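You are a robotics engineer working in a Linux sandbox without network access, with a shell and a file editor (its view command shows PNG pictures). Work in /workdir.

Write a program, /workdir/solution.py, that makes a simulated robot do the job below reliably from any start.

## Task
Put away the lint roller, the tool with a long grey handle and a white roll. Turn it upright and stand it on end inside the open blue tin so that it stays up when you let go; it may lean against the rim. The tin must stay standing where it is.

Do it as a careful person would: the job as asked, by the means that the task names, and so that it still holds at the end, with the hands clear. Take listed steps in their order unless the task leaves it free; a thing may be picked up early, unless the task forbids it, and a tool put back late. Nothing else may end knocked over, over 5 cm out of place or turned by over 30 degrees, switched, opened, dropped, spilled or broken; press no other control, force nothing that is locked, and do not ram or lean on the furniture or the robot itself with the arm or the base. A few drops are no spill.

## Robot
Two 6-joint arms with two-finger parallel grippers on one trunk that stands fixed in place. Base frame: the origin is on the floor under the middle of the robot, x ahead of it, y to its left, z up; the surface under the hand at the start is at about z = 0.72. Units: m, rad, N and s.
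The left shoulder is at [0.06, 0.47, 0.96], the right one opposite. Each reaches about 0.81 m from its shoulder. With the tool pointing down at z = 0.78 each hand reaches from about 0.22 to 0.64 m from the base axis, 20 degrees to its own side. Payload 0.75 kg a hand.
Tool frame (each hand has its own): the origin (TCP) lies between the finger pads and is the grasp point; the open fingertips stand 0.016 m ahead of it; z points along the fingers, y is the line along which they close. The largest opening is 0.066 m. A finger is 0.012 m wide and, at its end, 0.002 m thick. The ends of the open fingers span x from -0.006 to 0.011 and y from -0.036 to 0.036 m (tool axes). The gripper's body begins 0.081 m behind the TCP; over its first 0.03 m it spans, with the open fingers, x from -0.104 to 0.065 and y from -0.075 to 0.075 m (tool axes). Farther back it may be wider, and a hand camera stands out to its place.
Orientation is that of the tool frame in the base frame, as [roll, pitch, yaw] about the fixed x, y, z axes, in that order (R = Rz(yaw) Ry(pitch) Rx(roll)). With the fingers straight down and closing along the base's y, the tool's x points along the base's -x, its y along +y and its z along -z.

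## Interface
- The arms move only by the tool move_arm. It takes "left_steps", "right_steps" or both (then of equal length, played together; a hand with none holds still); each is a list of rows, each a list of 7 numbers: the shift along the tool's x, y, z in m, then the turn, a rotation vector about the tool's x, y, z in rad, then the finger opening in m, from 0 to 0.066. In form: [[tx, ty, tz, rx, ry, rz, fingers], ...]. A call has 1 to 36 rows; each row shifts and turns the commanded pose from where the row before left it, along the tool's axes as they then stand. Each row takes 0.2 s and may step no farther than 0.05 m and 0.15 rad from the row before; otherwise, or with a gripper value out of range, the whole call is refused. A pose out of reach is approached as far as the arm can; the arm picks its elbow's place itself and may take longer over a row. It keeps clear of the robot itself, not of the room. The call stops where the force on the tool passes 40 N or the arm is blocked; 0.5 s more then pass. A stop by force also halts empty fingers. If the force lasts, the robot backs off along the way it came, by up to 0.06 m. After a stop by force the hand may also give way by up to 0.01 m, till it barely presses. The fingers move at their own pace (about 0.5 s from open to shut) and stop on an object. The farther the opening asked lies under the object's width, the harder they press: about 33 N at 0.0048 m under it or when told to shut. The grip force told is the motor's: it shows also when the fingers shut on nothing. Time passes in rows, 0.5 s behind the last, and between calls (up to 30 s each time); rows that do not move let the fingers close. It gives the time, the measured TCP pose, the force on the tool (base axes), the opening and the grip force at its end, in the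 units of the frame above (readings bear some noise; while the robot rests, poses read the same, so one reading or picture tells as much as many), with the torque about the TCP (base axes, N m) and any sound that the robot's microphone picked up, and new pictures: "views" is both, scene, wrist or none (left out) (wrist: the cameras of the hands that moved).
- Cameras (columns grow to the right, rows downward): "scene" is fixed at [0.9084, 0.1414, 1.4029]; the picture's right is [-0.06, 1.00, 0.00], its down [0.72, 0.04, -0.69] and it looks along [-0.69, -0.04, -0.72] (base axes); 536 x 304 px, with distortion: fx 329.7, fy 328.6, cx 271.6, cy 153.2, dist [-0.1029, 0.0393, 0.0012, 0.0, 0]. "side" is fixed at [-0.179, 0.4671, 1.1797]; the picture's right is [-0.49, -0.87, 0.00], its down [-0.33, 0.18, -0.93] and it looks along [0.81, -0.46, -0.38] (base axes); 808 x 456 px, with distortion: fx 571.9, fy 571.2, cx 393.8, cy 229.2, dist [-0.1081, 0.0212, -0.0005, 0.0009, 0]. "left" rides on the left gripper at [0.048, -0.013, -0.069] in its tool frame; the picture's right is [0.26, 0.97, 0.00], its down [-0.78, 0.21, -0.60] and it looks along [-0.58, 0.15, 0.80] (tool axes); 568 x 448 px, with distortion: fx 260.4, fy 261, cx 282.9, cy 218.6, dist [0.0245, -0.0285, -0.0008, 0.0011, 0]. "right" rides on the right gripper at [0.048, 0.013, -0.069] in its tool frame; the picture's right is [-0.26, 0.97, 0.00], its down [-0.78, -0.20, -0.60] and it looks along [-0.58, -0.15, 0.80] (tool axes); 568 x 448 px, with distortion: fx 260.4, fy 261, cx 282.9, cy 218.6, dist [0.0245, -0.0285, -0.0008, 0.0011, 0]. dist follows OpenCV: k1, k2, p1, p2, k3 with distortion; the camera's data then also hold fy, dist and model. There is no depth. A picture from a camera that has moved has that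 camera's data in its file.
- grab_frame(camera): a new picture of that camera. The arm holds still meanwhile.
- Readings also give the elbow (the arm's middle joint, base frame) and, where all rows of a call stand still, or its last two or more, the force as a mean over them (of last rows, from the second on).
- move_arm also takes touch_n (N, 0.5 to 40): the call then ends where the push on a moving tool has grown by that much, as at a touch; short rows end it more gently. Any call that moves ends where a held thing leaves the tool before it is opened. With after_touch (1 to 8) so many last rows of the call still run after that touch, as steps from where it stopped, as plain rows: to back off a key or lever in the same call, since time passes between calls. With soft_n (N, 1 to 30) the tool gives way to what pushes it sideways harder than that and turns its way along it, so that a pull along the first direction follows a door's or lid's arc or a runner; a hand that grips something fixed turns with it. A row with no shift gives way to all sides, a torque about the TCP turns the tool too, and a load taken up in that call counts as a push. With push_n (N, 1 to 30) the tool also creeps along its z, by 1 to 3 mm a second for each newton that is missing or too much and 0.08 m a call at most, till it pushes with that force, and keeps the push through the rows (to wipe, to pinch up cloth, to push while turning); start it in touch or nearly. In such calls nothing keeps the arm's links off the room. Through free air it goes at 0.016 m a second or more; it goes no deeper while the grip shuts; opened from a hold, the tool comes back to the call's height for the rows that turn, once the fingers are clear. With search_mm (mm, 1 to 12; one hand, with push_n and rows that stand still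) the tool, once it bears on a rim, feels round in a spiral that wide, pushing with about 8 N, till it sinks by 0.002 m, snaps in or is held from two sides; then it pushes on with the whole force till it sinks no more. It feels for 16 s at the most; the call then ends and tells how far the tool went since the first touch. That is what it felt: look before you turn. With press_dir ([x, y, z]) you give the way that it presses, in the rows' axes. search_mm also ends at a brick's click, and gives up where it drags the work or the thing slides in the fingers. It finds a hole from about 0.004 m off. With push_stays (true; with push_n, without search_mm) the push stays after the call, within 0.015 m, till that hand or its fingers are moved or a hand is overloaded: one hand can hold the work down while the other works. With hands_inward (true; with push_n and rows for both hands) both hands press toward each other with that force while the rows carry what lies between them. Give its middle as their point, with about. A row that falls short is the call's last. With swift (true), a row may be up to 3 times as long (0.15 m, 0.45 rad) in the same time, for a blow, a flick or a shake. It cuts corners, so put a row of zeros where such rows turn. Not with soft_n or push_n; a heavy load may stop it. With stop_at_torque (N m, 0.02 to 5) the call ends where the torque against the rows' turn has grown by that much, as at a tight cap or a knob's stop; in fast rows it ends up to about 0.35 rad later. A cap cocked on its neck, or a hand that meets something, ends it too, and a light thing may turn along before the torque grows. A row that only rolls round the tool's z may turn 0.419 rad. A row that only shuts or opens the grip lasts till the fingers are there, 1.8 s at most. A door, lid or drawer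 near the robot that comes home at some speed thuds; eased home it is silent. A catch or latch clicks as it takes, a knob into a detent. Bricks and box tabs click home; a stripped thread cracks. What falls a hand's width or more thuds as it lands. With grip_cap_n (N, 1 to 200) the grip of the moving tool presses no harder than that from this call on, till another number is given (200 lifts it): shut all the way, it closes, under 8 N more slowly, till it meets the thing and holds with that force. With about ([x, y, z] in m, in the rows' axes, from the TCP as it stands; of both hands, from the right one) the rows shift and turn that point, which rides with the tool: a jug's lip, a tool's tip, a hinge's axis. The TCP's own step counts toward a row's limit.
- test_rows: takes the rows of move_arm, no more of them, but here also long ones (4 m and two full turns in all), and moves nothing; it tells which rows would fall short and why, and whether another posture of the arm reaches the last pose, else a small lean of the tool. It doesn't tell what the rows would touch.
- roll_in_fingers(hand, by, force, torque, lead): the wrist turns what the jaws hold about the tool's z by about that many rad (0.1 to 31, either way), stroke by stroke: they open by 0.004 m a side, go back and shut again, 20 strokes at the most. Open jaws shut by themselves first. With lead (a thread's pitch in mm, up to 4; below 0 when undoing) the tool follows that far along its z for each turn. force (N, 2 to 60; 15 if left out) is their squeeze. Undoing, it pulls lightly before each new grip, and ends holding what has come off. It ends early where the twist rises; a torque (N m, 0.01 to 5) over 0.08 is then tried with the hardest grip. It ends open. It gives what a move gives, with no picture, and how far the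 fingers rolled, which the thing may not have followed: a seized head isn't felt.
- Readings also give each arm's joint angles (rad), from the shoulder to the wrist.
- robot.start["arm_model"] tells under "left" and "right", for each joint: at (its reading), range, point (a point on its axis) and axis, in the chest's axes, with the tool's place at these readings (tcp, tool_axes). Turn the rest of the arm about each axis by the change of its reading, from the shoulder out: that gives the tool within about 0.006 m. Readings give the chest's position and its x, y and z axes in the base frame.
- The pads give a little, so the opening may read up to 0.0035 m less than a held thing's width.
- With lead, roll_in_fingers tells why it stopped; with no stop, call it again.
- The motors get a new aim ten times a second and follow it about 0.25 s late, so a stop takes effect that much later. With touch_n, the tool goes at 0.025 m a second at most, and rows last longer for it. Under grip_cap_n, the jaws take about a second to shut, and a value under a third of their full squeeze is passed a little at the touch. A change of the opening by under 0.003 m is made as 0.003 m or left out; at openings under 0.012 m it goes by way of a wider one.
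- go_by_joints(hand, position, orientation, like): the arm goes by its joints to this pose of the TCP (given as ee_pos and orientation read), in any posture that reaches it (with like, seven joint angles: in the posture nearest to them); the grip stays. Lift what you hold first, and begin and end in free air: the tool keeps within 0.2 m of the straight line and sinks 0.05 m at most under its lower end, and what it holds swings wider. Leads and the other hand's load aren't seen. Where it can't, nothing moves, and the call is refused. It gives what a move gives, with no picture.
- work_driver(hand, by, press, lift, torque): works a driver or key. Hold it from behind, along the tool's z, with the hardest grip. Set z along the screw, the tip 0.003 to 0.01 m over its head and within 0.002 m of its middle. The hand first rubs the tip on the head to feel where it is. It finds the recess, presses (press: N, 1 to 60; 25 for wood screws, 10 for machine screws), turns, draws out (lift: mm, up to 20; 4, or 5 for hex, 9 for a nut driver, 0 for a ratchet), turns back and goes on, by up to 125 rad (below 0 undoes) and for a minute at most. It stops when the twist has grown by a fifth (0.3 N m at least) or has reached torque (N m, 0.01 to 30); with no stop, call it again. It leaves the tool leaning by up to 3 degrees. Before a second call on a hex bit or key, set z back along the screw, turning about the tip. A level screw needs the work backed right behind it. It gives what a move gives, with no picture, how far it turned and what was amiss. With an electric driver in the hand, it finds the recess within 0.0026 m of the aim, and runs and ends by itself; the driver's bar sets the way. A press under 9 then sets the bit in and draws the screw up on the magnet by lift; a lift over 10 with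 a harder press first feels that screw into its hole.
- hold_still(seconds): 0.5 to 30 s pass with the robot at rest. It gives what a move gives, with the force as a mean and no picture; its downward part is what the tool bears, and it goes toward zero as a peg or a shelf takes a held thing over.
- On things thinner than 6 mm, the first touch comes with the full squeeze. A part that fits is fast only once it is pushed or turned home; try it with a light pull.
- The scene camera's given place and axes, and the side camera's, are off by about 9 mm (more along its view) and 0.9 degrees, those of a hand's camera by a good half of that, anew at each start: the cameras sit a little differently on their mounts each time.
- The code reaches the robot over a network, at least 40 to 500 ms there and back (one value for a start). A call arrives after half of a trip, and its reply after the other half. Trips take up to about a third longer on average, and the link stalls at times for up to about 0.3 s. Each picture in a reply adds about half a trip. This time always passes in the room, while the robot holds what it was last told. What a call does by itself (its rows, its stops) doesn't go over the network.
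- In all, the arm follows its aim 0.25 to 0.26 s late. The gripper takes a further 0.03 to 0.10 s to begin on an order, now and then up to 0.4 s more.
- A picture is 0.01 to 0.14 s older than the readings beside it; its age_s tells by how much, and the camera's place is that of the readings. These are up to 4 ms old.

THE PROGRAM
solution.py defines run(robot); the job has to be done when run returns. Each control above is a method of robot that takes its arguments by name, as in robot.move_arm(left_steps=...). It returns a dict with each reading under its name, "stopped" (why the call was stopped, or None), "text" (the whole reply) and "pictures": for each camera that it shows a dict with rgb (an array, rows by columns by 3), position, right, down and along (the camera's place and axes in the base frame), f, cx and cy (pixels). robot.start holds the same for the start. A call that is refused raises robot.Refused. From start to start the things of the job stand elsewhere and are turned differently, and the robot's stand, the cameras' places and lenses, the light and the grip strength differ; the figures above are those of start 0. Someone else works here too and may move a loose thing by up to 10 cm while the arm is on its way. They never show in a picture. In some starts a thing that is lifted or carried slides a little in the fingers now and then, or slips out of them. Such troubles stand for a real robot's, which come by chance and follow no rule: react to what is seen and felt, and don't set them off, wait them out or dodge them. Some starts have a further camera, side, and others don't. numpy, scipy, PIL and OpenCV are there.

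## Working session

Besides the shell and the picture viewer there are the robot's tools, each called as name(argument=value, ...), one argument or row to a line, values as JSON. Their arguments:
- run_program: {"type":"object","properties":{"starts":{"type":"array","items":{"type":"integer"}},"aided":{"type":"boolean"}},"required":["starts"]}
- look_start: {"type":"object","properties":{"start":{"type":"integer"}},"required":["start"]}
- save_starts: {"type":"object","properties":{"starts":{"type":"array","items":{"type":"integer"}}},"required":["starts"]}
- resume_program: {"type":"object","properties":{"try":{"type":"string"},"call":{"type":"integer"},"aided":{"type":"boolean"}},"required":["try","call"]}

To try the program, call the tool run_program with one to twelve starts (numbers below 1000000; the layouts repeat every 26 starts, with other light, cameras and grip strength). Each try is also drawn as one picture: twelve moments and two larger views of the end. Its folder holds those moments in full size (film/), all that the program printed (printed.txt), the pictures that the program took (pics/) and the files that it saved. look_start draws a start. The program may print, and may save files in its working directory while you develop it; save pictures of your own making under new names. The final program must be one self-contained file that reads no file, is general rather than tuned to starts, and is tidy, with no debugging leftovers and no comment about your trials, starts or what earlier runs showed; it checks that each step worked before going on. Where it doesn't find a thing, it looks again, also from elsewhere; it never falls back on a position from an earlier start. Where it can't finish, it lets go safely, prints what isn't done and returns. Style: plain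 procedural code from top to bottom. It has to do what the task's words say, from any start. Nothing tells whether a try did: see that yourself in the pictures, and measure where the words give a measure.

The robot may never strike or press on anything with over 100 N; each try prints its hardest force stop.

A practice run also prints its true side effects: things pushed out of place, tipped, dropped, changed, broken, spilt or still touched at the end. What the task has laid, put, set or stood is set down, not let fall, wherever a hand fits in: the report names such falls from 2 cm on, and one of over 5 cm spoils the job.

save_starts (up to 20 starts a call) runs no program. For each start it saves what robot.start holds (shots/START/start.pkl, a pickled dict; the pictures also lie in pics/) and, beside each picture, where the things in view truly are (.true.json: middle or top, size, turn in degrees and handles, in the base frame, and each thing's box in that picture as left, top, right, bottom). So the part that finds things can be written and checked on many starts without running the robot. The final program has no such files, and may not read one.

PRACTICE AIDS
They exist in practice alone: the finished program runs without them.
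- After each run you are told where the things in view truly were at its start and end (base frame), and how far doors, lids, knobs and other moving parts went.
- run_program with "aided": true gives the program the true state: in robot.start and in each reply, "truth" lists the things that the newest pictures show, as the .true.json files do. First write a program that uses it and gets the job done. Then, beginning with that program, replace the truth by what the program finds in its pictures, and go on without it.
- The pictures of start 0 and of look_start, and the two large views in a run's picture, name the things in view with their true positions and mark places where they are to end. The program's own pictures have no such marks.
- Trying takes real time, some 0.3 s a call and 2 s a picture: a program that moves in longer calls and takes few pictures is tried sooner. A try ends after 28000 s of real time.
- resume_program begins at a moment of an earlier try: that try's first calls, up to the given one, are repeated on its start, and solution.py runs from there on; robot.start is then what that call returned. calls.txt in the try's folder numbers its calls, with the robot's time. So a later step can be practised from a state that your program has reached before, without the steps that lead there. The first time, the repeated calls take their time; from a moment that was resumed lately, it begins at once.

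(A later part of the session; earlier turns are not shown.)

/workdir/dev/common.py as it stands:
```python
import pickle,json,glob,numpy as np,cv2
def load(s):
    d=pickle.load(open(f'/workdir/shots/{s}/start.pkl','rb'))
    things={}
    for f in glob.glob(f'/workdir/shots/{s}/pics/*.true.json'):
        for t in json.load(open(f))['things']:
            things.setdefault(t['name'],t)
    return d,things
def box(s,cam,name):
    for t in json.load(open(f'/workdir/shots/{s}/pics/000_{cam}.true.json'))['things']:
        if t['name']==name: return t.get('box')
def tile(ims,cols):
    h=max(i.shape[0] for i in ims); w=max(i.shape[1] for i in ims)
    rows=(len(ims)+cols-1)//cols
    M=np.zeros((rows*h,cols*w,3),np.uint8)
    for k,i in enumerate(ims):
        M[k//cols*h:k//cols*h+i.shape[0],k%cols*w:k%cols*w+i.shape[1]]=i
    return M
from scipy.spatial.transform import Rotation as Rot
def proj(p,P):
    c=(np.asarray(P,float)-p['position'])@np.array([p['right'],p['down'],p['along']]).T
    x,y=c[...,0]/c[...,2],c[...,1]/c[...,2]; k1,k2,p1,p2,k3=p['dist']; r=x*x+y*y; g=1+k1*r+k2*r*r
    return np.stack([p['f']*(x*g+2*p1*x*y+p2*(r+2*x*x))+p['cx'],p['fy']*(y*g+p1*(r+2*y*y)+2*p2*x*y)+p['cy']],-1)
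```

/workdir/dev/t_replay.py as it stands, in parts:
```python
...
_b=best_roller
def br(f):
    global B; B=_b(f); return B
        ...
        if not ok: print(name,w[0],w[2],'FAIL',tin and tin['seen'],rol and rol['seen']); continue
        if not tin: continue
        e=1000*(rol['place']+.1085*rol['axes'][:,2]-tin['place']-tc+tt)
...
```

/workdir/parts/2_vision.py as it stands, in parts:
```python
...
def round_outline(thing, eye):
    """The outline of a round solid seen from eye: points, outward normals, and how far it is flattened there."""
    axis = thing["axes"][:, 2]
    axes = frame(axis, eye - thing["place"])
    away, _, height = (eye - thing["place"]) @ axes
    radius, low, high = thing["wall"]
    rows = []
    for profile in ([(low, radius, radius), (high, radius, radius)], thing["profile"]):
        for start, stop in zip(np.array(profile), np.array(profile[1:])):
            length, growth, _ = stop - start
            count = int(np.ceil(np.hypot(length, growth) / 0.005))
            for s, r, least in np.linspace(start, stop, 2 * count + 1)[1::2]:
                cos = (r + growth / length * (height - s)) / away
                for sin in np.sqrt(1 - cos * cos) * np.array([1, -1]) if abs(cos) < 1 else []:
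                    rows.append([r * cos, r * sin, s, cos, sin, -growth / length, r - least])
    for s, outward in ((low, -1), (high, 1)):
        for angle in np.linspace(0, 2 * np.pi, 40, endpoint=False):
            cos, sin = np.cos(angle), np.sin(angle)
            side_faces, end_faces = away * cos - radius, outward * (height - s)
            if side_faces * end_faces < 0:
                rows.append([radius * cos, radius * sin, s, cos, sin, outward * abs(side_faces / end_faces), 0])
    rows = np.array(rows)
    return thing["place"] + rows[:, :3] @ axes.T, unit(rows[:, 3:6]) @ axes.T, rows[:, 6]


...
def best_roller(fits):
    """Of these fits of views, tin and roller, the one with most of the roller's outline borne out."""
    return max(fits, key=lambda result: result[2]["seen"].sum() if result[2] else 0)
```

View /workdir/dev/o47.png

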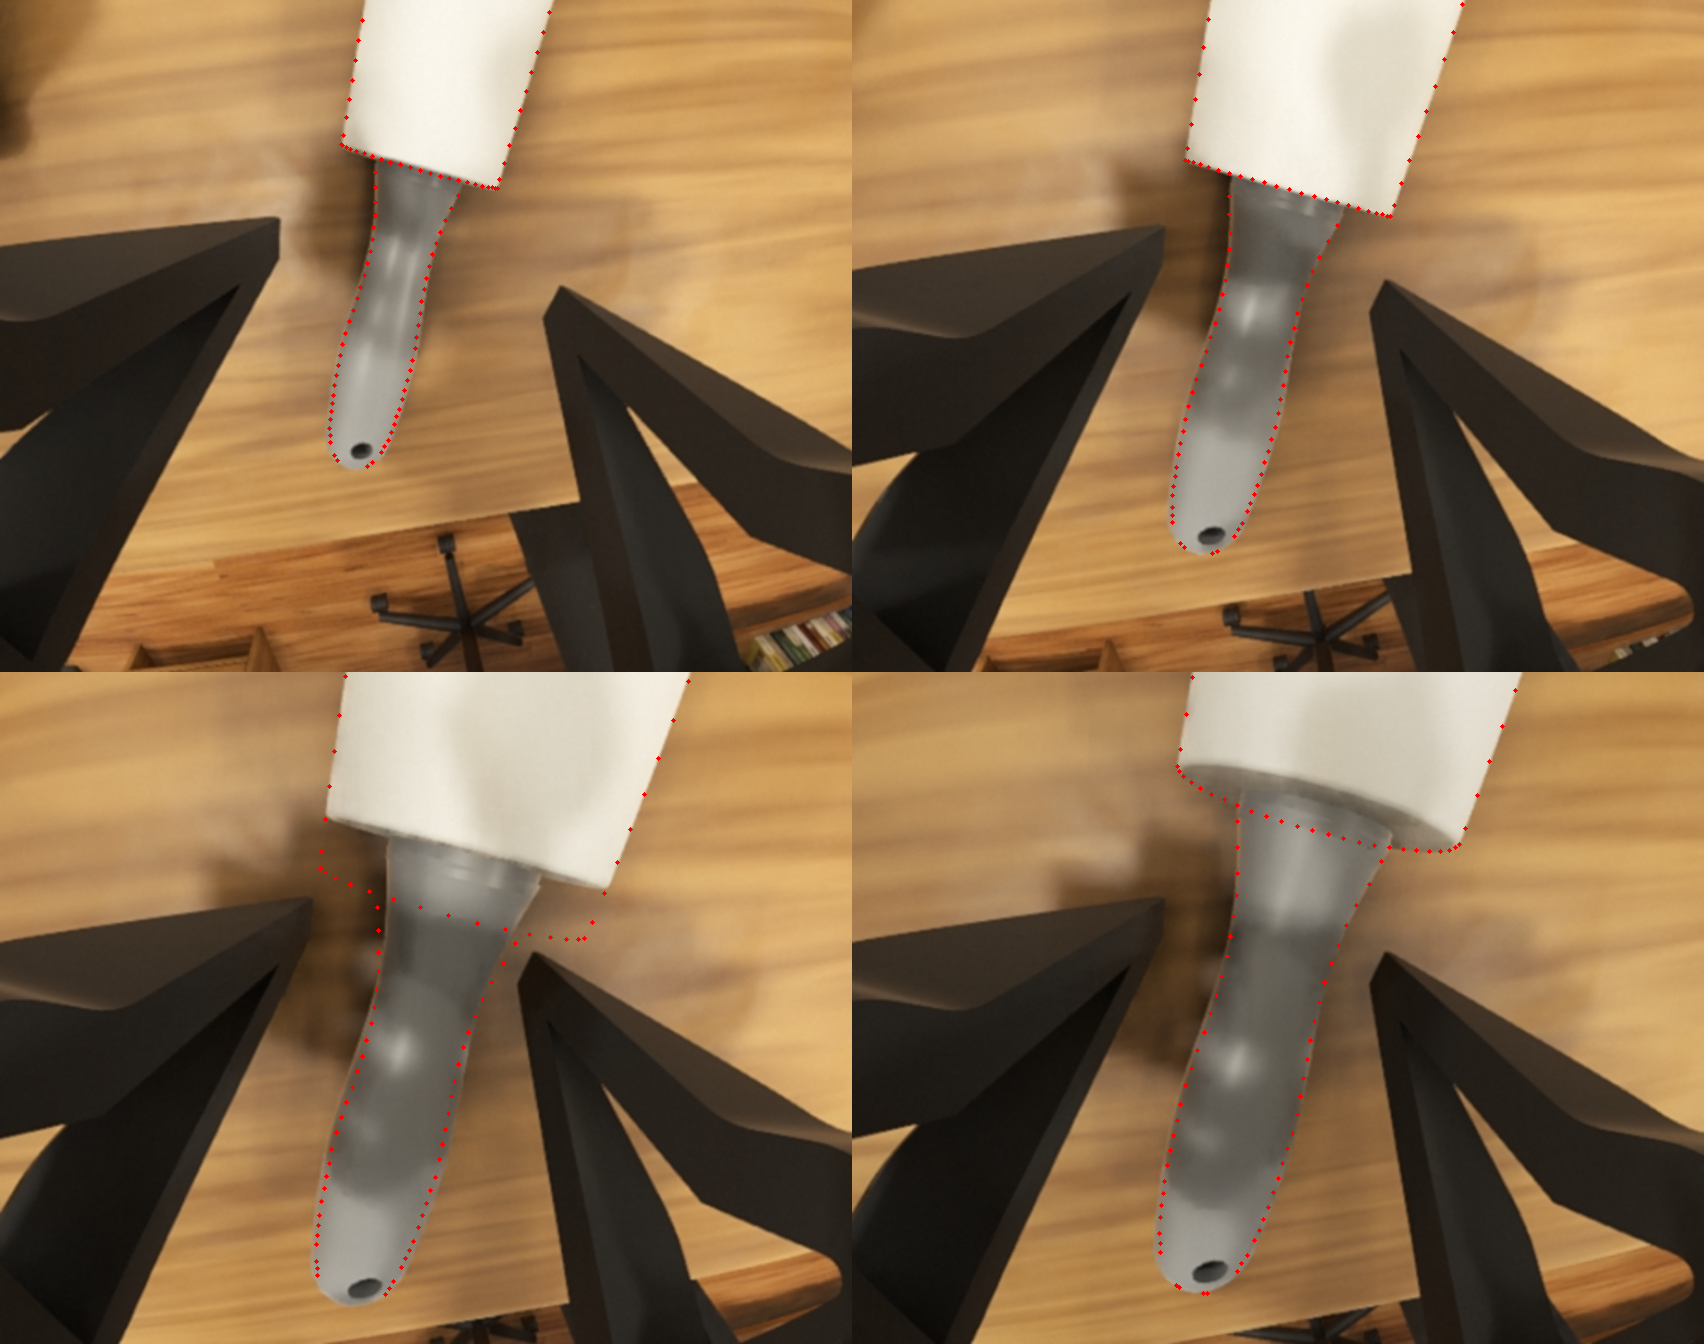

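```bash
cd /workdir && cat dev/lib.py | head -20; cd dev && (timeout 280 python t_replay.py ../runs/013_start* > /tmp/before13.txt 2>&1 &) ; cd /workdir/dev; timeout 280 python t_replay.py noside ../runs/011_start* > /tmp/before11.txt 2>&1; sleep 20; cat /tmp/before13.txt /tmp/before11.txt
```

```text
import glob,sys
sys.path.insert(0,'/workdir/dev')
from common import *
src=''.join(open(f).read() for f in sorted(glob.glob('/workdir/parts/*.py')))
exec(compile(src,'parts','exec'))
np.set_printoptions(precision=3,suppress=True,linewidth=200)
def toolof(d,h): return np.array(d[h+'_ee_pos']),Rot.from_euler('xyz',d[h+'_orientation']).as_matrix()
def draw(view,things,k=1,crop=None):
    im=view['picture']['rgb'][:,:,::-1].copy(); im=cv2.resize(im,None,fx=k,fy=k,interpolation=cv2.INTER_CUBIC); allp=[]
    for t in things:
        if t is None: continue
        P,N,_=round_outline(t,view['place']) if 'wall' in t else finger_outline(view['place'])
        px,ins=project(view,P); allp.append(px[ins])
        for u in px[ins]: cv2.circle(im,tuple(int(round(a)) for a in ((u+.5)*k-.5)),1,(0,255,0) if t['colour']!='blue' else (0,255,255),-1)
    return im
013_start1010 {'survey': 3, 'lying': 4, 'held': 3, 'heldU': 4, 'surveyU': 3}
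013_start1015 {'survey': 2, 'lying': 3, 'held': 3, 'heldU': 4, 'surveyU': 2}
013_start1023 {'survey': 6, 'lying': 9, 'held': 7, 'heldU': 4, 'surveyU': 2}
013_start1024 {'survey': 4, 'lying': 5, 'held': 4, 'heldU': 4, 'surveyU': 3}
013_start1026 {'survey': 4, 'lying': 6, 'held': 5, 'heldU': 4, 'surveyU': 3}
013_start1027 {'survey': 5, 'lying': 4, 'held': 3, 'heldU': 4, 'surveyU': 3}
013_start1031 #122 survey FAIL None None
013_start1031 {'survey': 4, 'lying': 5, 'held': 5, 'heldU': 5}
013_start1033 {'survey': 4, 'lying': 3, 'held': 4, 'heldU': 5, 'surveyU': 2}
013_start1035 {'survey': 4, 'lying': 4, 'held': 5, 'heldU': 4, 'surveyU': 3}
013_start1039 {'survey': 2, 'lying': 3, 'held': 4, 'heldU': 4, 'surveyU': 3}
013_start31 {'survey': 2, 'lying': 5, 'held': 2, 'heldU': 4, 'surveyU': 2}
013_start36 {'survey': 6, 'lying': 13, 'held': 5, 'heldU': 3, 'surveyU': 2}
011_start14 {'survey': 7, 'lying': 9, 'held': 7, 'heldU': 6, 'surveyU': 1}
011_start23 {'survey': 5, 'lying': 5, 'held': 5, 'heldU': 4, 'surveyU': 1}
011_start24 #46 held FAIL [83. 77.] [ 3. 90.]
011_start24 {'survey': 3, 'lying': 5, 'heldU': 4, 'surveyU': 3}
011_start26 #94 held FAIL [72. 75.] [10. 87.]
011_start26 {'survey': 3, 'lying': 4, 'held': 4, 'heldU': 7, 'surveyU': 3}
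011_start28 {'survey': 5, 'lying': 7, 'held': 5, 'heldU': 4, 'surveyU': 2}
011_start29 {'survey': 5, 'lying': 5, 'held': 9, 'heldU': 4, 'surveyU': 2}
011_start30 {'survey': 5, 'held': 8, 'heldU': 3, 'surveyU': 2}
011_start31 #7 survey FAIL None None
011_start31 #37 held FAIL [52. 79.] [ 6. 91.]
011_start31 #127 heldU [  1.  -0. -11.] [74. 75.] [46. 96.] [-3.2  0.3  7.  -0.3 -0.4 -1.6]
011_start31 {'lying': 4, 'held': 3, 'survey': 4, 'heldU': 11, 'surveyU': 2}
011_start32 {'survey': 3, 'lying': 3, 'held': 5, 'heldU': 3, 'surveyU': 3}
011_start34 {'survey': 4, 'lying': 4, 'held': 5, 'heldU': 5, 'surveyU': 2}
011_start36 #105 heldU [ 7. -0. -2.] [77. 65.] [ 45. 109.] [-0.5 -1.4 -0.4  2.5 -0.8 -2. ]
011_start36 {'survey': 5, 'lying': 8, 'held': 4, 'heldU': 7, 'surveyU': 1}
011_start38 {'survey': 4, 'lying': 6, 'held': 8, 'heldU': 5, 'surveyU': 4}
```

```bash
cd /workdir && cp solution.py dev/solution_run016.py && cp -r parts dev/parts_v5 && python - <<'EOF'
import sys; sys.path.insert(0,'dev'); from sub import sub
sub('parts/2_vision.py',[("""    for s, outward in ((low, -1), (high, 1)):
""","""    # Where a rim passes before or behind the handle's neck, it is no part of the outline.
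    for s, outward, neck in ((low, -1, 0), (high, 1, thing["profile"][0][1] if thing["profile"] else 0)):
"""),
("""            if side_faces * end_faces < 0:
""","""            if side_faces * end_faces < 0 and radius * abs(sin) >= neck * (1 - radius * cos / away):
""")])
EOF
./mk.sh final; python dev/t_pics.py runs/016_start47 47 | cut -c1-190
cd dev && (timeout 280 python t_replay.py ../runs/013_start* > /tmp/after13.txt 2>&1 &) ; cd /workdir/dev; timeout 280 python t_replay.py noside ../runs/011_start* > /tmp/after11.txt 2>&1; sleep 25; cat /tmp/after13.txt /tmp/after11.txt
```

```text
left [-1.8  1.6  3.4 -0.1 -0.   0.2]
right [ 3.6 -3.5  3.4  0.1  0.1 -0.1]
005_left.png survey [662.7 157.7 745.2] [126. 126. 100. 101.] left (0.132, np.float64(0.2792526803190927), 1) 0.0 3.8101815723129575
013_left.png tcp [539.1 205.8 807.9] end [664.3 157.3 746.4] [ 83.  99. 103.] tin [ 485.  -162.5  719.2] err [-2.2 -2.2 -1.  -1.  -0.3  1.5] miss [-15.1  -2.1  61.3] j [-29.7  39.2  81.7   3
020_left.png tcp [543.7 205.5 773. ] end [663.6 157.  747.1] [78. 86. 91.] tin [ 484.5 -162.7  719.3] err [-1.7 -1.6  0.1 -0.5 -0.5  1.5] miss [-10.9  -0.2  26.3] j [-29.5  43.7  80.9   3.6 
025_left.png tcp [542.  207.7 746.9] end [657.8 156.4 747.6] [63. 75. 76.] tin [ 483.3 -165.6  719.2] err [-6.3  0.9 -1.  -0.7 -1.8  0.8] miss [-1.6  1.9  2.6] j [-29.5  46.3  81.7   4.3  36
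030_left.png tcp [534.8 208.1 748.1] end [663.1 156.  747.4] [72. 86. 76.] tin [ 484.6 -163.5  719.3] err [-1.4 -0.8  0.2 -0.4 -0.9  1.5] miss [ 4.5 -0.2  5.3] j [-29.6  44.5  85.8   3.8  32
035_left.png tcp [541.9 204.8 746.7] end [662.8 155.9 746.7] [66. 75. 75.] tin [ 484.3 -163.7  719.2] err [-1.6 -1.1 -0.9 -0.5 -1.3  1.4] miss [-2.9 -0.8  2.1] j [-29.5  46.7  81.1   3.   36
040_left.png tcp [535.4 207.5 746.8] end [662.9 155.5 747.3] [66. 84. 72.] tin [ 484.6 -163.8  719.3] err [-1.4 -0.8  0.2 -0.3 -0.8  1.2] miss [ 4.1 -0.5  3.9] j [-29.7  45.   84.9   3.9  33
045_left.png tcp [540.9 205.3 745.8] end [662.8 155.9 746.8] [66. 72. 77.] tin [ 484.3 -163.7  719.2] err [-1.7 -1.  -1.2 -0.7 -1.6  1.4] miss [-1.5 -0.7  1.6] j [-29.4  46.4  81.8   2.8  35
050_left.png tcp [534.7 206.8 747.8] end [663.1 155.7 747.2] [74. 84. 75.] tin [ 484.6 -163.6  719.3] err [-1.4 -0.9  0.3 -0.3 -0.7  1.4] miss [ 4.2 -1.4  4.9] j [-29.8  44.7  85.4   4.   32
055_left.png tcp [540.6 203.6 746.8] end [662.6 155.8 746.6] [65. 75. 77.] tin [ 484.1 -163.8  719.2] err [-1.7 -0.9 -1.  -0.6 -1.4  1.4] miss [-2.2 -2.3  2.5] j [-29.6  46.4  81.5   2.9  36
064_left.png survey [663.2 158.1 745.3] [124. 125. 100. 102.] left (0.132, np.float64(0.13962634015954636), 1) 0.17453292519943295 5.682588766460095
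074_left.png tcp [543.3 218.3 808.6] end [663.7 157.9 746.7] [ 73. 101. 103.] tin [ 484.6 -161.8  719.2] err [-1.7 -2.8  0.5 -1.2 -0.5  1.3] miss [-7.6 -0.9 61. ] j [ -24.1   42.8   74.1  -1
081_left.png tcp [545.7 212.9 776. ] end [663.7 158.4 746.8] [71. 89. 92.] tin [ 484.4 -161.5  719.2] err [-1.3 -2.8  1.3 -0.7 -0.4  1.8] miss [-8.4  0.8 27.9] j [ -24.8   46.8   73.3  -10.9
086_left.png tcp [538.5 209.5 746. ] end [662.5 156.9 746.6] [54. 75. 81.] tin [ 483.9 -163.   719.2] err [-1.3 -1.8  0.9 -0.4 -1.1  1.3] miss [ 0.6  1.  -0.7] j [ -25.3   49.8   73.9  -12. 
013_start1010 {'survey': 3, 'lying': 4, 'held': 3, 'heldU': 4, 'surveyU': 3}
013_start1015 {'survey': 2, 'lying': 3, 'held': 4, 'heldU': 4, 'surveyU': 2}
013_start1023 {'survey': 6, 'lying': 8, 'held': 7, 'heldU': 4, 'surveyU': 3}
013_start1024 {'survey': 4, 'lying': 5, 'held': 4, 'heldU': 4, 'surveyU': 3}
013_start1026 {'survey': 5, 'lying': 6, 'held': 5, 'heldU': 4, 'surveyU': 3}
013_start1027 {'survey': 5, 'lying': 4, 'held': 3, 'heldU': 4, 'surveyU': 3}
013_start1031 #122 survey FAIL None None
013_start1031 {'survey': 4, 'lying': 5, 'held': 5, 'heldU': 5}
013_start1033 {'survey': 4, 'lying': 3, 'held': 4, 'heldU': 5, 'surveyU': 2}
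013_start1035 {'survey': 4, 'lying': 4, 'held': 5, 'heldU': 4, 'surveyU': 3}
013_start1039 {'survey': 2, 'lying': 3, 'held': 4, 'heldU': 4, 'surveyU': 3}
013_start31 {'survey': 2, 'lying': 5, 'held': 2, 'heldU': 4, 'surveyU': 3}
013_start36 {'survey': 6, 'lying': 13, 'held': 5, 'heldU': 3, 'surveyU': 2}
011_start14 {'survey': 7, 'lying': 8, 'held': 10, 'heldU': 6, 'surveyU': 3}
011_start23 {'survey': 5, 'lying': 5, 'held': 5, 'heldU': 4, 'surveyU': 1}
011_start24 #46 held FAIL [83. 77.] [ 4. 84.]
011_start24 {'survey': 3, 'lying': 5, 'heldU': 5, 'surveyU': 3}
011_start26 #94 held FAIL [74. 75.] [ 4. 86.]
011_start26 {'survey': 3, 'lying': 4, 'held': 5, 'heldU': 7, 'surveyU': 3}
011_start28 #65 heldU [13.  8.  1.] [72. 76.] [48. 55.] [-3.3 -2.2  1.9 -2.6  0.3  0.3]
011_start28 {'survey': 4, 'lying': 7, 'held': 5, 'heldU': 13, 'surveyU': 2}
011_start29 {'survey': 5, 'lying': 5, 'held': 10, 'heldU': 3, 'surveyU': 2}
011_start30 #69 surveyU [ 4. -7. -3.] [77.  0.  6.] [56.  2.  7.] [-1.6  1.4  3.6  0.8  0.3 -1.7]
011_start30 {'survey': 5, 'held': 8, 'heldU': 6, 'surveyU': 7}
011_start31 #7 survey FAIL None None
011_start31 #37 held FAIL [53. 81.] [ 7. 88.]
011_start31 #127 heldU [  1.  -0. -10.] [74. 75.] [47. 96.] [-2.3  0.9  7.6 -0.5 -0.2 -1.4]
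011_start31 {'lying': 4, 'held': 3, 'survey': 4, 'heldU': 10, 'surveyU': 3}
011_start32 {'survey': 3, 'lying': 3, 'held': 5, 'heldU': 3, 'surveyU': 3}
011_start34 {'survey': 4, 'lying': 4, 'held': 4, 'heldU': 4, 'surveyU': 2}
011_start36 #105 heldU [ 7.  0. -2.] [76. 65.] [ 46. 103.] [-0.4 -1.5 -0.4  2.5 -0.8 -2. ]
011_start36 {'survey': 5, 'lying': 9, 'held': 4, 'heldU': 7, 'surveyU': 1}
011_start38 {'survey': 4, 'lying': 6, 'held': 6, 'heldU': 5, 'surveyU': 4}
```

```bash
cd /workdir/dev && cat replay.py; sed -e 's/^def br(f):/def br(f):\n    global FF; FF=f/' -e 's/^        if not tin: continue/        if not tin: continue\n        if w[0]==os.environ["AT"]:\n            print([f[2] and f[2]["seen"] for f in FF]); rows=[]\n            for f in FF:\n                ims=[draw(x,[f[1],f[2]],k) for x,k in zip(f[0],(1,3))]\n                c=project(f[0][1],f[1]["place"]+[0,0,.15])[0]*3; x0,y0=int(max(c[0]-300,0)),int(min(max(c[1]-224,0),912-448))\n                rows.append(np.hstack([ims[0],ims[1][y0:y0+448,x0:x0+600]]))\n            cv2.imwrite("o.png",np.vstack(rows))/' t_replay.py > t_replay_at.py && AT='#65' python t_replay_at.py noside v ../runs/011_start28
```

```text
import pickle,glob,json,cv2,numpy as np
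def load_run(name):
    d='/workdir/runs/'+name; L=pickle.load(open(d+'/log.pkl','rb'))
    files=sorted(f for f in glob.glob(d+'/pics/*.png')); k=[f for f in files if '/000_' not in f]
    for i,(n,kw,r) in enumerate(L):
        for c,p in r.get('pictures',{}).items():
            f=d+'/pics/000_%s.png'%c if i==0 else k.pop(0)
            assert f.endswith(c+'.png'),(f,c); p['file']=f
    return L
def pic(p): return dict(p,rgb=cv2.imread(p['file'])[:,:,::-1].copy())
class Fake:
    """replays from call i on"""
    def __init__(s,L,i): s.L,s.i=L,i
    def __getattr__(s,name):
        def f(**kw):
            n,k,r=s.L[s.i]; s.i+=1; assert n==name,(n,name,s.i-1)
            return dict(r,pictures={c:pic(p) for c,p in r.get('pictures',{}).items()})
        return f
def state_at(g,L,i):
    """state whose next call is call i"""
    start=dict(L[0][2],pictures={c:pic(p) for c,p in L[0][2]['pictures'].items()})
    st=dict(robot=Fake(L,i),reading=start,mount={},opening={h:g['OPEN'] for h in g['SIDE']},aim={},fixed=[c for c in start['pictures'] if c not in g['SIDE']],stops=0)
    st['fixed']=[c for c in st['fixed'] if any(k.get('camera')==c for n,k,r in L)]
    for h in g['SIDE']: g['calibrate'](st,h,start['pictures'][h])
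    st['reading']=[r for n,k,r in L[:i] if 'left_ee_pos' in r][-1]
    return st
def truth_at(L,i):
    T={}
    for n,k,r in L[:i+1]:
        for t in r.get('truth') or []: T[t['name']]=t
    return T
011_start28 #7 survey [ 2. -4. -0.] [84. 76. 84.] [125. 111. 132.] [-1.   0.  -0.1 -1.7  0.4  4. ]
011_start28 #13 lying [ 3. -6. -0.] [ 0. 84.] [ 85. 121.] [-3.6 -1.6 -5.1 -0.4  1.2  2.3]
011_start28 #19 lying [ 3. -6.  0.] [ 0. 84.] [ 80. 102.] [-3.3 -0.8 -3.7 -0.5  0.5  2.6]
011_start28 #24 lying [ 2. -7.  0.] [ 0. 84.] [ 68. 104.] [-3.1 -0.2 -3.1 -0.6  0.   3.2]
011_start28 #29 lying [ 3. -6.  0.] [ 0. 84.] [ 69. 101.] [-2.9 -0.4 -3.3 -0.6  0.   2.9]
011_start28 #37 held [ 3. -5.  1.] [76. 84.] [104.  88.] [-2.  -0.7 -1.1 -1.9  0.4  0.4]
011_start28 #45 heldU [ 2.  1. -2.] [77. 84.] [ 82. 107.] [ 0.   1.9  0.3 -2.1 -0.1  1.5]
011_start28 #50 heldU [ 2. -0. -3.] [69. 77.] [ 92. 102.] [-1.3  0.4 -0.  -2.  -0.3  1.4]
011_start28 #55 heldU [ 1. -2. -4.] [67. 74.] [80. 89.] [ 0.1  1.6 -0.4 -2.1  0.   1.2]
011_start28 #60 heldU [ 1. -1. -3.] [68. 75.] [64. 54.] [-0.9  0.7 -0.2 -2.4  0.1  1.1]
[array([58., 43.]), array([48., 55.]), array([48., 55.])]
011_start28 #65 heldU [13.  8.  1.] [72. 76.] [48. 55.] [-3.3 -2.2  1.9 -2.6  0.3  0.3]
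011_start28 #76 surveyU [ 0. -1. -2.] [80. 72. 81.] [59. 60. 75.] [ 1.4  0.4  0.7 -1.7  0.3  2.8]
011_start28 {'survey': 4, 'lying': 7, 'held': 5, 'heldU': 13, 'surveyU': 2}
```

View /workdir/dev/o.png

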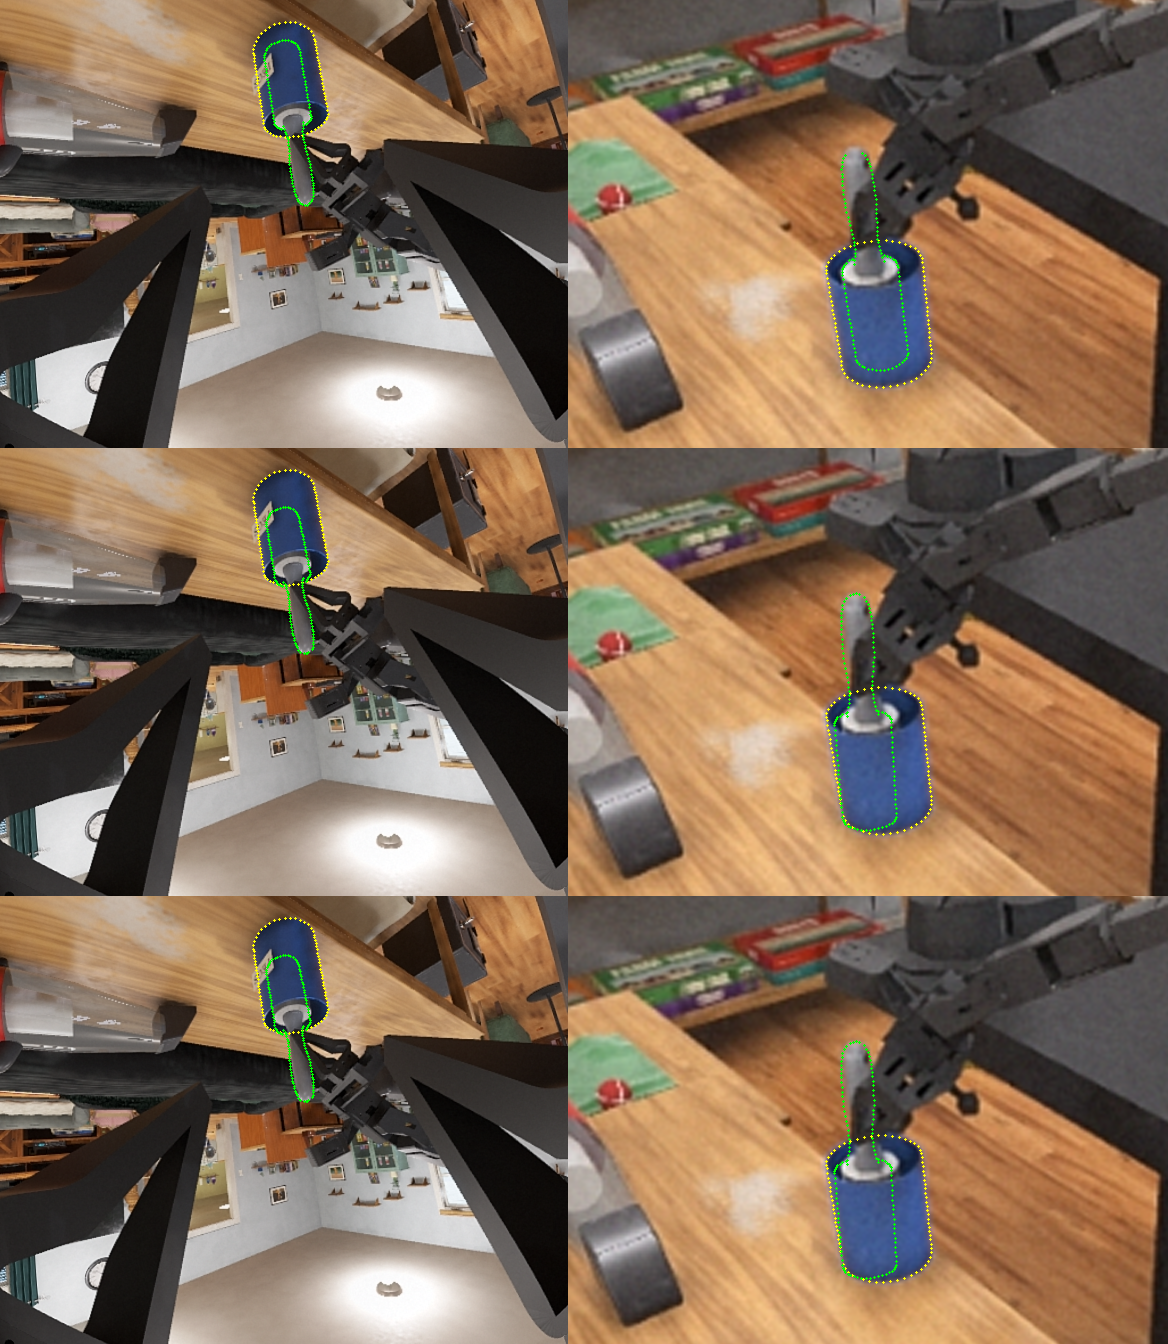

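```bash
cd /workdir && python - <<'EOF'
import sys; sys.path.insert(0,'dev'); from sub import sub
sub('parts/2_vision.py',[('''    """Of these fits of views, tin and roller, the one with most of the roller's outline borne out."""
    return max(fits, key=lambda result: result[2]["seen"].sum() if result[2] else 0)
''','''    """Of these fits of views, tin and roller, the first, unless clearly more of another's outline is borne out."""
    return max(fits, key=lambda result: result[2]["seen"].sum() + 10 * (result is fits[0]) if result[2] else 0)
''')])
EOF
./mk.sh final; python dev/t_pics.py runs/016_start47 47 | cut -c1-180 | head -8
cd dev && (timeout 500 sh -c 'python t_replay.py noside ../runs/013_start* > /tmp/after13.txt; python t_replay.py ../runs/015_start* > /tmp/after15.txt' 2>&1 &) ; cd /workdir/dev; timeout 280 python t_replay.py noside ../runs/011_start* > /tmp/after11.txt 2>&1; timeout 200 python t_survey.py > /tmp/survey.txt 2>&1; sleep 30; cat /tmp/after13.txt /tmp/after11.txt /tmp/after15.txt; head -30 t_survey.py; tail -30 /tmp/survey.txt
```

```text
left [-1.8  1.6  3.4 -0.1 -0.   0.2]
right [ 3.6 -3.5  3.4  0.1  0.1 -0.1]
005_left.png survey [662.7 157.7 745.2] [126. 126. 100. 101.] left (0.132, np.float64(0.2792526803190927), 1) 0.0 3.8101815723129575
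013_left.png tcp [539.1 205.8 807.9] end [664.3 157.3 746.4] [ 83.  99. 103.] tin [ 485.  -162.5  719.2] err [-2.2 -2.2 -1.  -1.  -0.3  1.5] miss [-15.1  -2.1  61.3] j [-29.7  39.2
020_left.png tcp [543.7 205.5 773. ] end [663.6 157.  747.1] [78. 86. 91.] tin [ 484.5 -162.7  719.3] err [-1.7 -1.6  0.1 -0.5 -0.5  1.5] miss [-10.9  -0.2  26.3] j [-29.5  43.7  8
025_left.png tcp [542.  207.7 746.9] end [659.9 156.3 748.5] [63. 67. 77.] tin [ 483.8 -164.4  719.4] err [-4.5  0.4  0.2 -0.7 -1.7  1. ] miss [-1.4  1.9  1.8] j [-29.5  46.3  81.7
030_left.png tcp [534.8 208.1 748.1] end [663.3 156.  748.4] [72. 85. 76.] tin [ 484.7 -163.   719.5] err [-1.2 -0.7  1.3 -0.4 -0.9  1.4] miss [ 4.6 -0.2  4.8] j [-29.6  44.5  85.8
035_left.png tcp [541.9 204.8 746.7] end [662.6 156.1 748.5] [66. 71. 75.] tin [ 484.4 -163.1  719.5] err [-1.7 -0.7  0.9 -0.5 -1.3  1.3] miss [-2.7 -0.9  1.2] j [-29.5  46.7  81.1
013_start1010 {'survey': 3, 'lying': 3, 'held': 4, 'heldU': 5, 'surveyU': 4}
013_start1015 {'survey': 2, 'lying': 2, 'held': 7, 'heldU': 5, 'surveyU': 1}
013_start1023 {'survey': 8, 'lying': 10, 'held': 7, 'heldU': 4, 'surveyU': 2}
013_start1024 #62 heldU [10. 24. -5.] [64.  6.] [29. 17.] [-1.9 -0.3 -0.5  2.1 -0.5 -1.7]
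013_start1024 {'survey': 4, 'lying': 5, 'held': 7, 'heldU': 24, 'surveyU': 2}
013_start1026 #32 held [ -2.   4. -15.] [77. 71.] [ 78. 115.] [-1.1 -3.   0.3 -1.3  0.1  1.4]
013_start1026 {'survey': 5, 'lying': 7, 'held': 15, 'heldU': 5, 'surveyU': 4}
013_start1027 {'survey': 5, 'lying': 5, 'held': 4, 'heldU': 5, 'surveyU': 2}
013_start1031 #122 survey FAIL None None
013_start1031 {'survey': 3, 'lying': 4, 'held': 11, 'heldU': 7}
013_start1033 {'survey': 4, 'lying': 5, 'held': 5, 'heldU': 6, 'surveyU': 2}
013_start1035 {'survey': 6, 'lying': 4, 'held': 4, 'heldU': 5, 'surveyU': 2}
013_start1039 {'survey': 1, 'lying': 2, 'held': 7, 'heldU': 6, 'surveyU': 2}
013_start31 #21 lying [15. 15. -0.] [ 0. 82.] [63. 49.] [ 0.3 -2.7  1.4  1.5 -2.5 -0.6]
013_start31 {'survey': 2, 'lying': 15, 'held': 4, 'heldU': 3, 'surveyU': 2}
013_start36 {'survey': 5, 'lying': 10, 'held': 5, 'heldU': 3, 'surveyU': 2}
011_start14 {'survey': 7, 'lying': 8, 'held': 7, 'heldU': 6, 'surveyU': 3}
011_start23 {'survey': 5, 'lying': 5, 'held': 5, 'heldU': 4, 'surveyU': 1}
011_start24 #46 held FAIL [83. 77.] [ 4. 84.]
011_start24 {'survey': 3, 'lying': 5, 'heldU': 4, 'surveyU': 3}
011_start26 #94 held FAIL [74. 75.] [ 4. 86.]
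011_start26 {'survey': 3, 'lying': 4, 'held': 5, 'heldU': 7, 'surveyU': 3}
011_start28 {'survey': 4, 'lying': 7, 'held': 5, 'heldU': 4, 'surveyU': 2}
011_start29 {'survey': 5, 'lying': 5, 'held': 10, 'heldU': 3, 'surveyU': 2}
011_start30 #69 surveyU [ 4. -7. -3.] [77.  0.  6.] [56.  2.  7.] [-1.6  1.4  3.6  0.8  0.3 -1.7]
011_start30 {'survey': 5, 'held': 6, 'heldU': 3, 'surveyU': 7}
011_start31 #7 survey FAIL None None
011_start31 #37 held FAIL [53. 81.] [ 7. 88.]
011_start31 #127 heldU [  1.  -0. -10.] [74. 75.] [47. 96.] [-2.3  0.9  7.6 -0.5 -0.2 -1.4]
011_start31 {'lying': 4, 'held': 3, 'survey': 4, 'heldU': 10, 'surveyU': 3}
011_start32 {'survey': 3, 'lying': 3, 'held': 5, 'heldU': 3, 'surveyU': 3}
011_start34 {'survey': 4, 'lying': 4, 'held': 5, 'heldU': 5, 'surveyU': 2}
011_start36 #105 heldU [ 7.  0. -2.] [76. 65.] [ 46. 103.] [-0.4 -1.5 -0.4  2.5 -0.8 -2. ]
011_start36 {'survey': 5, 'lying': 9, 'held': 4, 'heldU': 7, 'surveyU': 1}
011_start38 {'survey': 4, 'lying': 6, 'held': 6, 'heldU': 5, 'surveyU': 4}
from lib import *
from replay import *
ims=[]
for a in sys.argv[1:]:
    name,i=a.split(':'); L=load_run(name); j=int(i)
    while L[j][0]!='hold_still': j-=1
    st=state_at(globals(),L,j); views,tin,rol=survey(st)
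    print(a,tin['seen'],rol['seen'],[np.round(v['moved']*[1e3,1e3,1e3,57,57,57],1) for v in views])
    ims+=[cv2.resize(draw(v,[tin,rol]),(568,448)) for v in views[:3]]
cv2.imwrite('z.png',tile(ims,3))
Traceback (most recent call last):
  File "/workdir/dev/t_survey.py", line 10, in <module>
    cv2.imwrite('z.png',tile(ims,3))
                        ~~~~^^^^^^^
  File "/workdir/dev/common.py", line 13, in tile
    h=max(i.shape[0] for i in ims); w=max(i.shape[1] for i in ims)
ValueError: max() iterable argument is empty
```

```bash
cd /workdir/dev && cat /tmp/after15.txt; python t_survey.py 011_start30:69 013_start1024:7 && AT='#62' python t_replay_at.py noside v ../runs/013_start1024
```

```text
011_start30:69 [79. 79.  7. 81.] [58. 35.  7. 75.] [array([-1.8, -1.1,  0.6, -1.1, -0.1, -3.9]), array([-1.9, -0.5,  1.9,  0.8,  1. ,  2.7]), array([11.1, -6.7,  1.3, -0.7, -0.9,  1.5]), array([-4. ,  6.9, -4.4, -0.1,  0.1,  0.7])]
013_start1024:7 [76. 75. 77. 84.] [121. 125. 126. 131.] [array([-4. ,  3.1,  1.3,  2.3,  0.6, -1.1]), array([2.6, 1.4, 0.1, 1. , 3.2, 0.5]), array([ 1.7, -4.5, -1.3, -0.2,  0.1, -0.5]), array([ 0.5, -1.8, -0.5,  0.1, -0.3, -0.1])]
013_start1024 #7 survey [-1.  4. -0.] [76. 75. 77.] [122. 125. 126.] [-2.3  3.3  1.4  2.2  0.7 -1.2]
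013_start1024 #13 lying [-5.  3.  0.] [ 0. 50.] [78. 93.] [-0.7  0.9 -2.5  2.   1.3 -0.5]
013_start1024 #33 held [-7.  5.  3.] [76. 32.] [110.  93.] [-1.6  1.9  0.3  2.3  1.  -0.6]
013_start1024 #42 heldU [-1.  3. -2.] [76. 77.] [38. 56.] [-1.6  1.6  1.   3.4 -0.3 -1. ]
013_start1024 #47 heldU [ 0.  2. -2.] [74. 68.] [58. 57.] [-2.7  3.4 -0.3  2.6 -0.6 -0.4]
013_start1024 #52 heldU [ 0.  3. -2.] [67. 62.] [61. 39.] [-1.1  1.4  0.4  3.  -0.4 -0.1]
013_start1024 #57 heldU [ 2.  3. -2.] [66. 41.] [44. 21.] [-1.   1.8  1.6  2.9 -0.1  0.2]
[array([29., 17.]), None, array([38.,  5.])]
013_start1024 #62 heldU [10. 24. -5.] [64.  6.] [29. 17.] [-1.9 -0.3 -0.5  2.1 -0.5 -1.7]
013_start1024 #72 surveyU [ 1.  1. -2.] [72. 71. 73.] [45. 71. 64.] [-0.8  1.8  0.8  2.5  1.  -0. ]
013_start1024 {'survey': 4, 'lying': 5, 'held': 7, 'heldU': 24, 'surveyU': 2}
```

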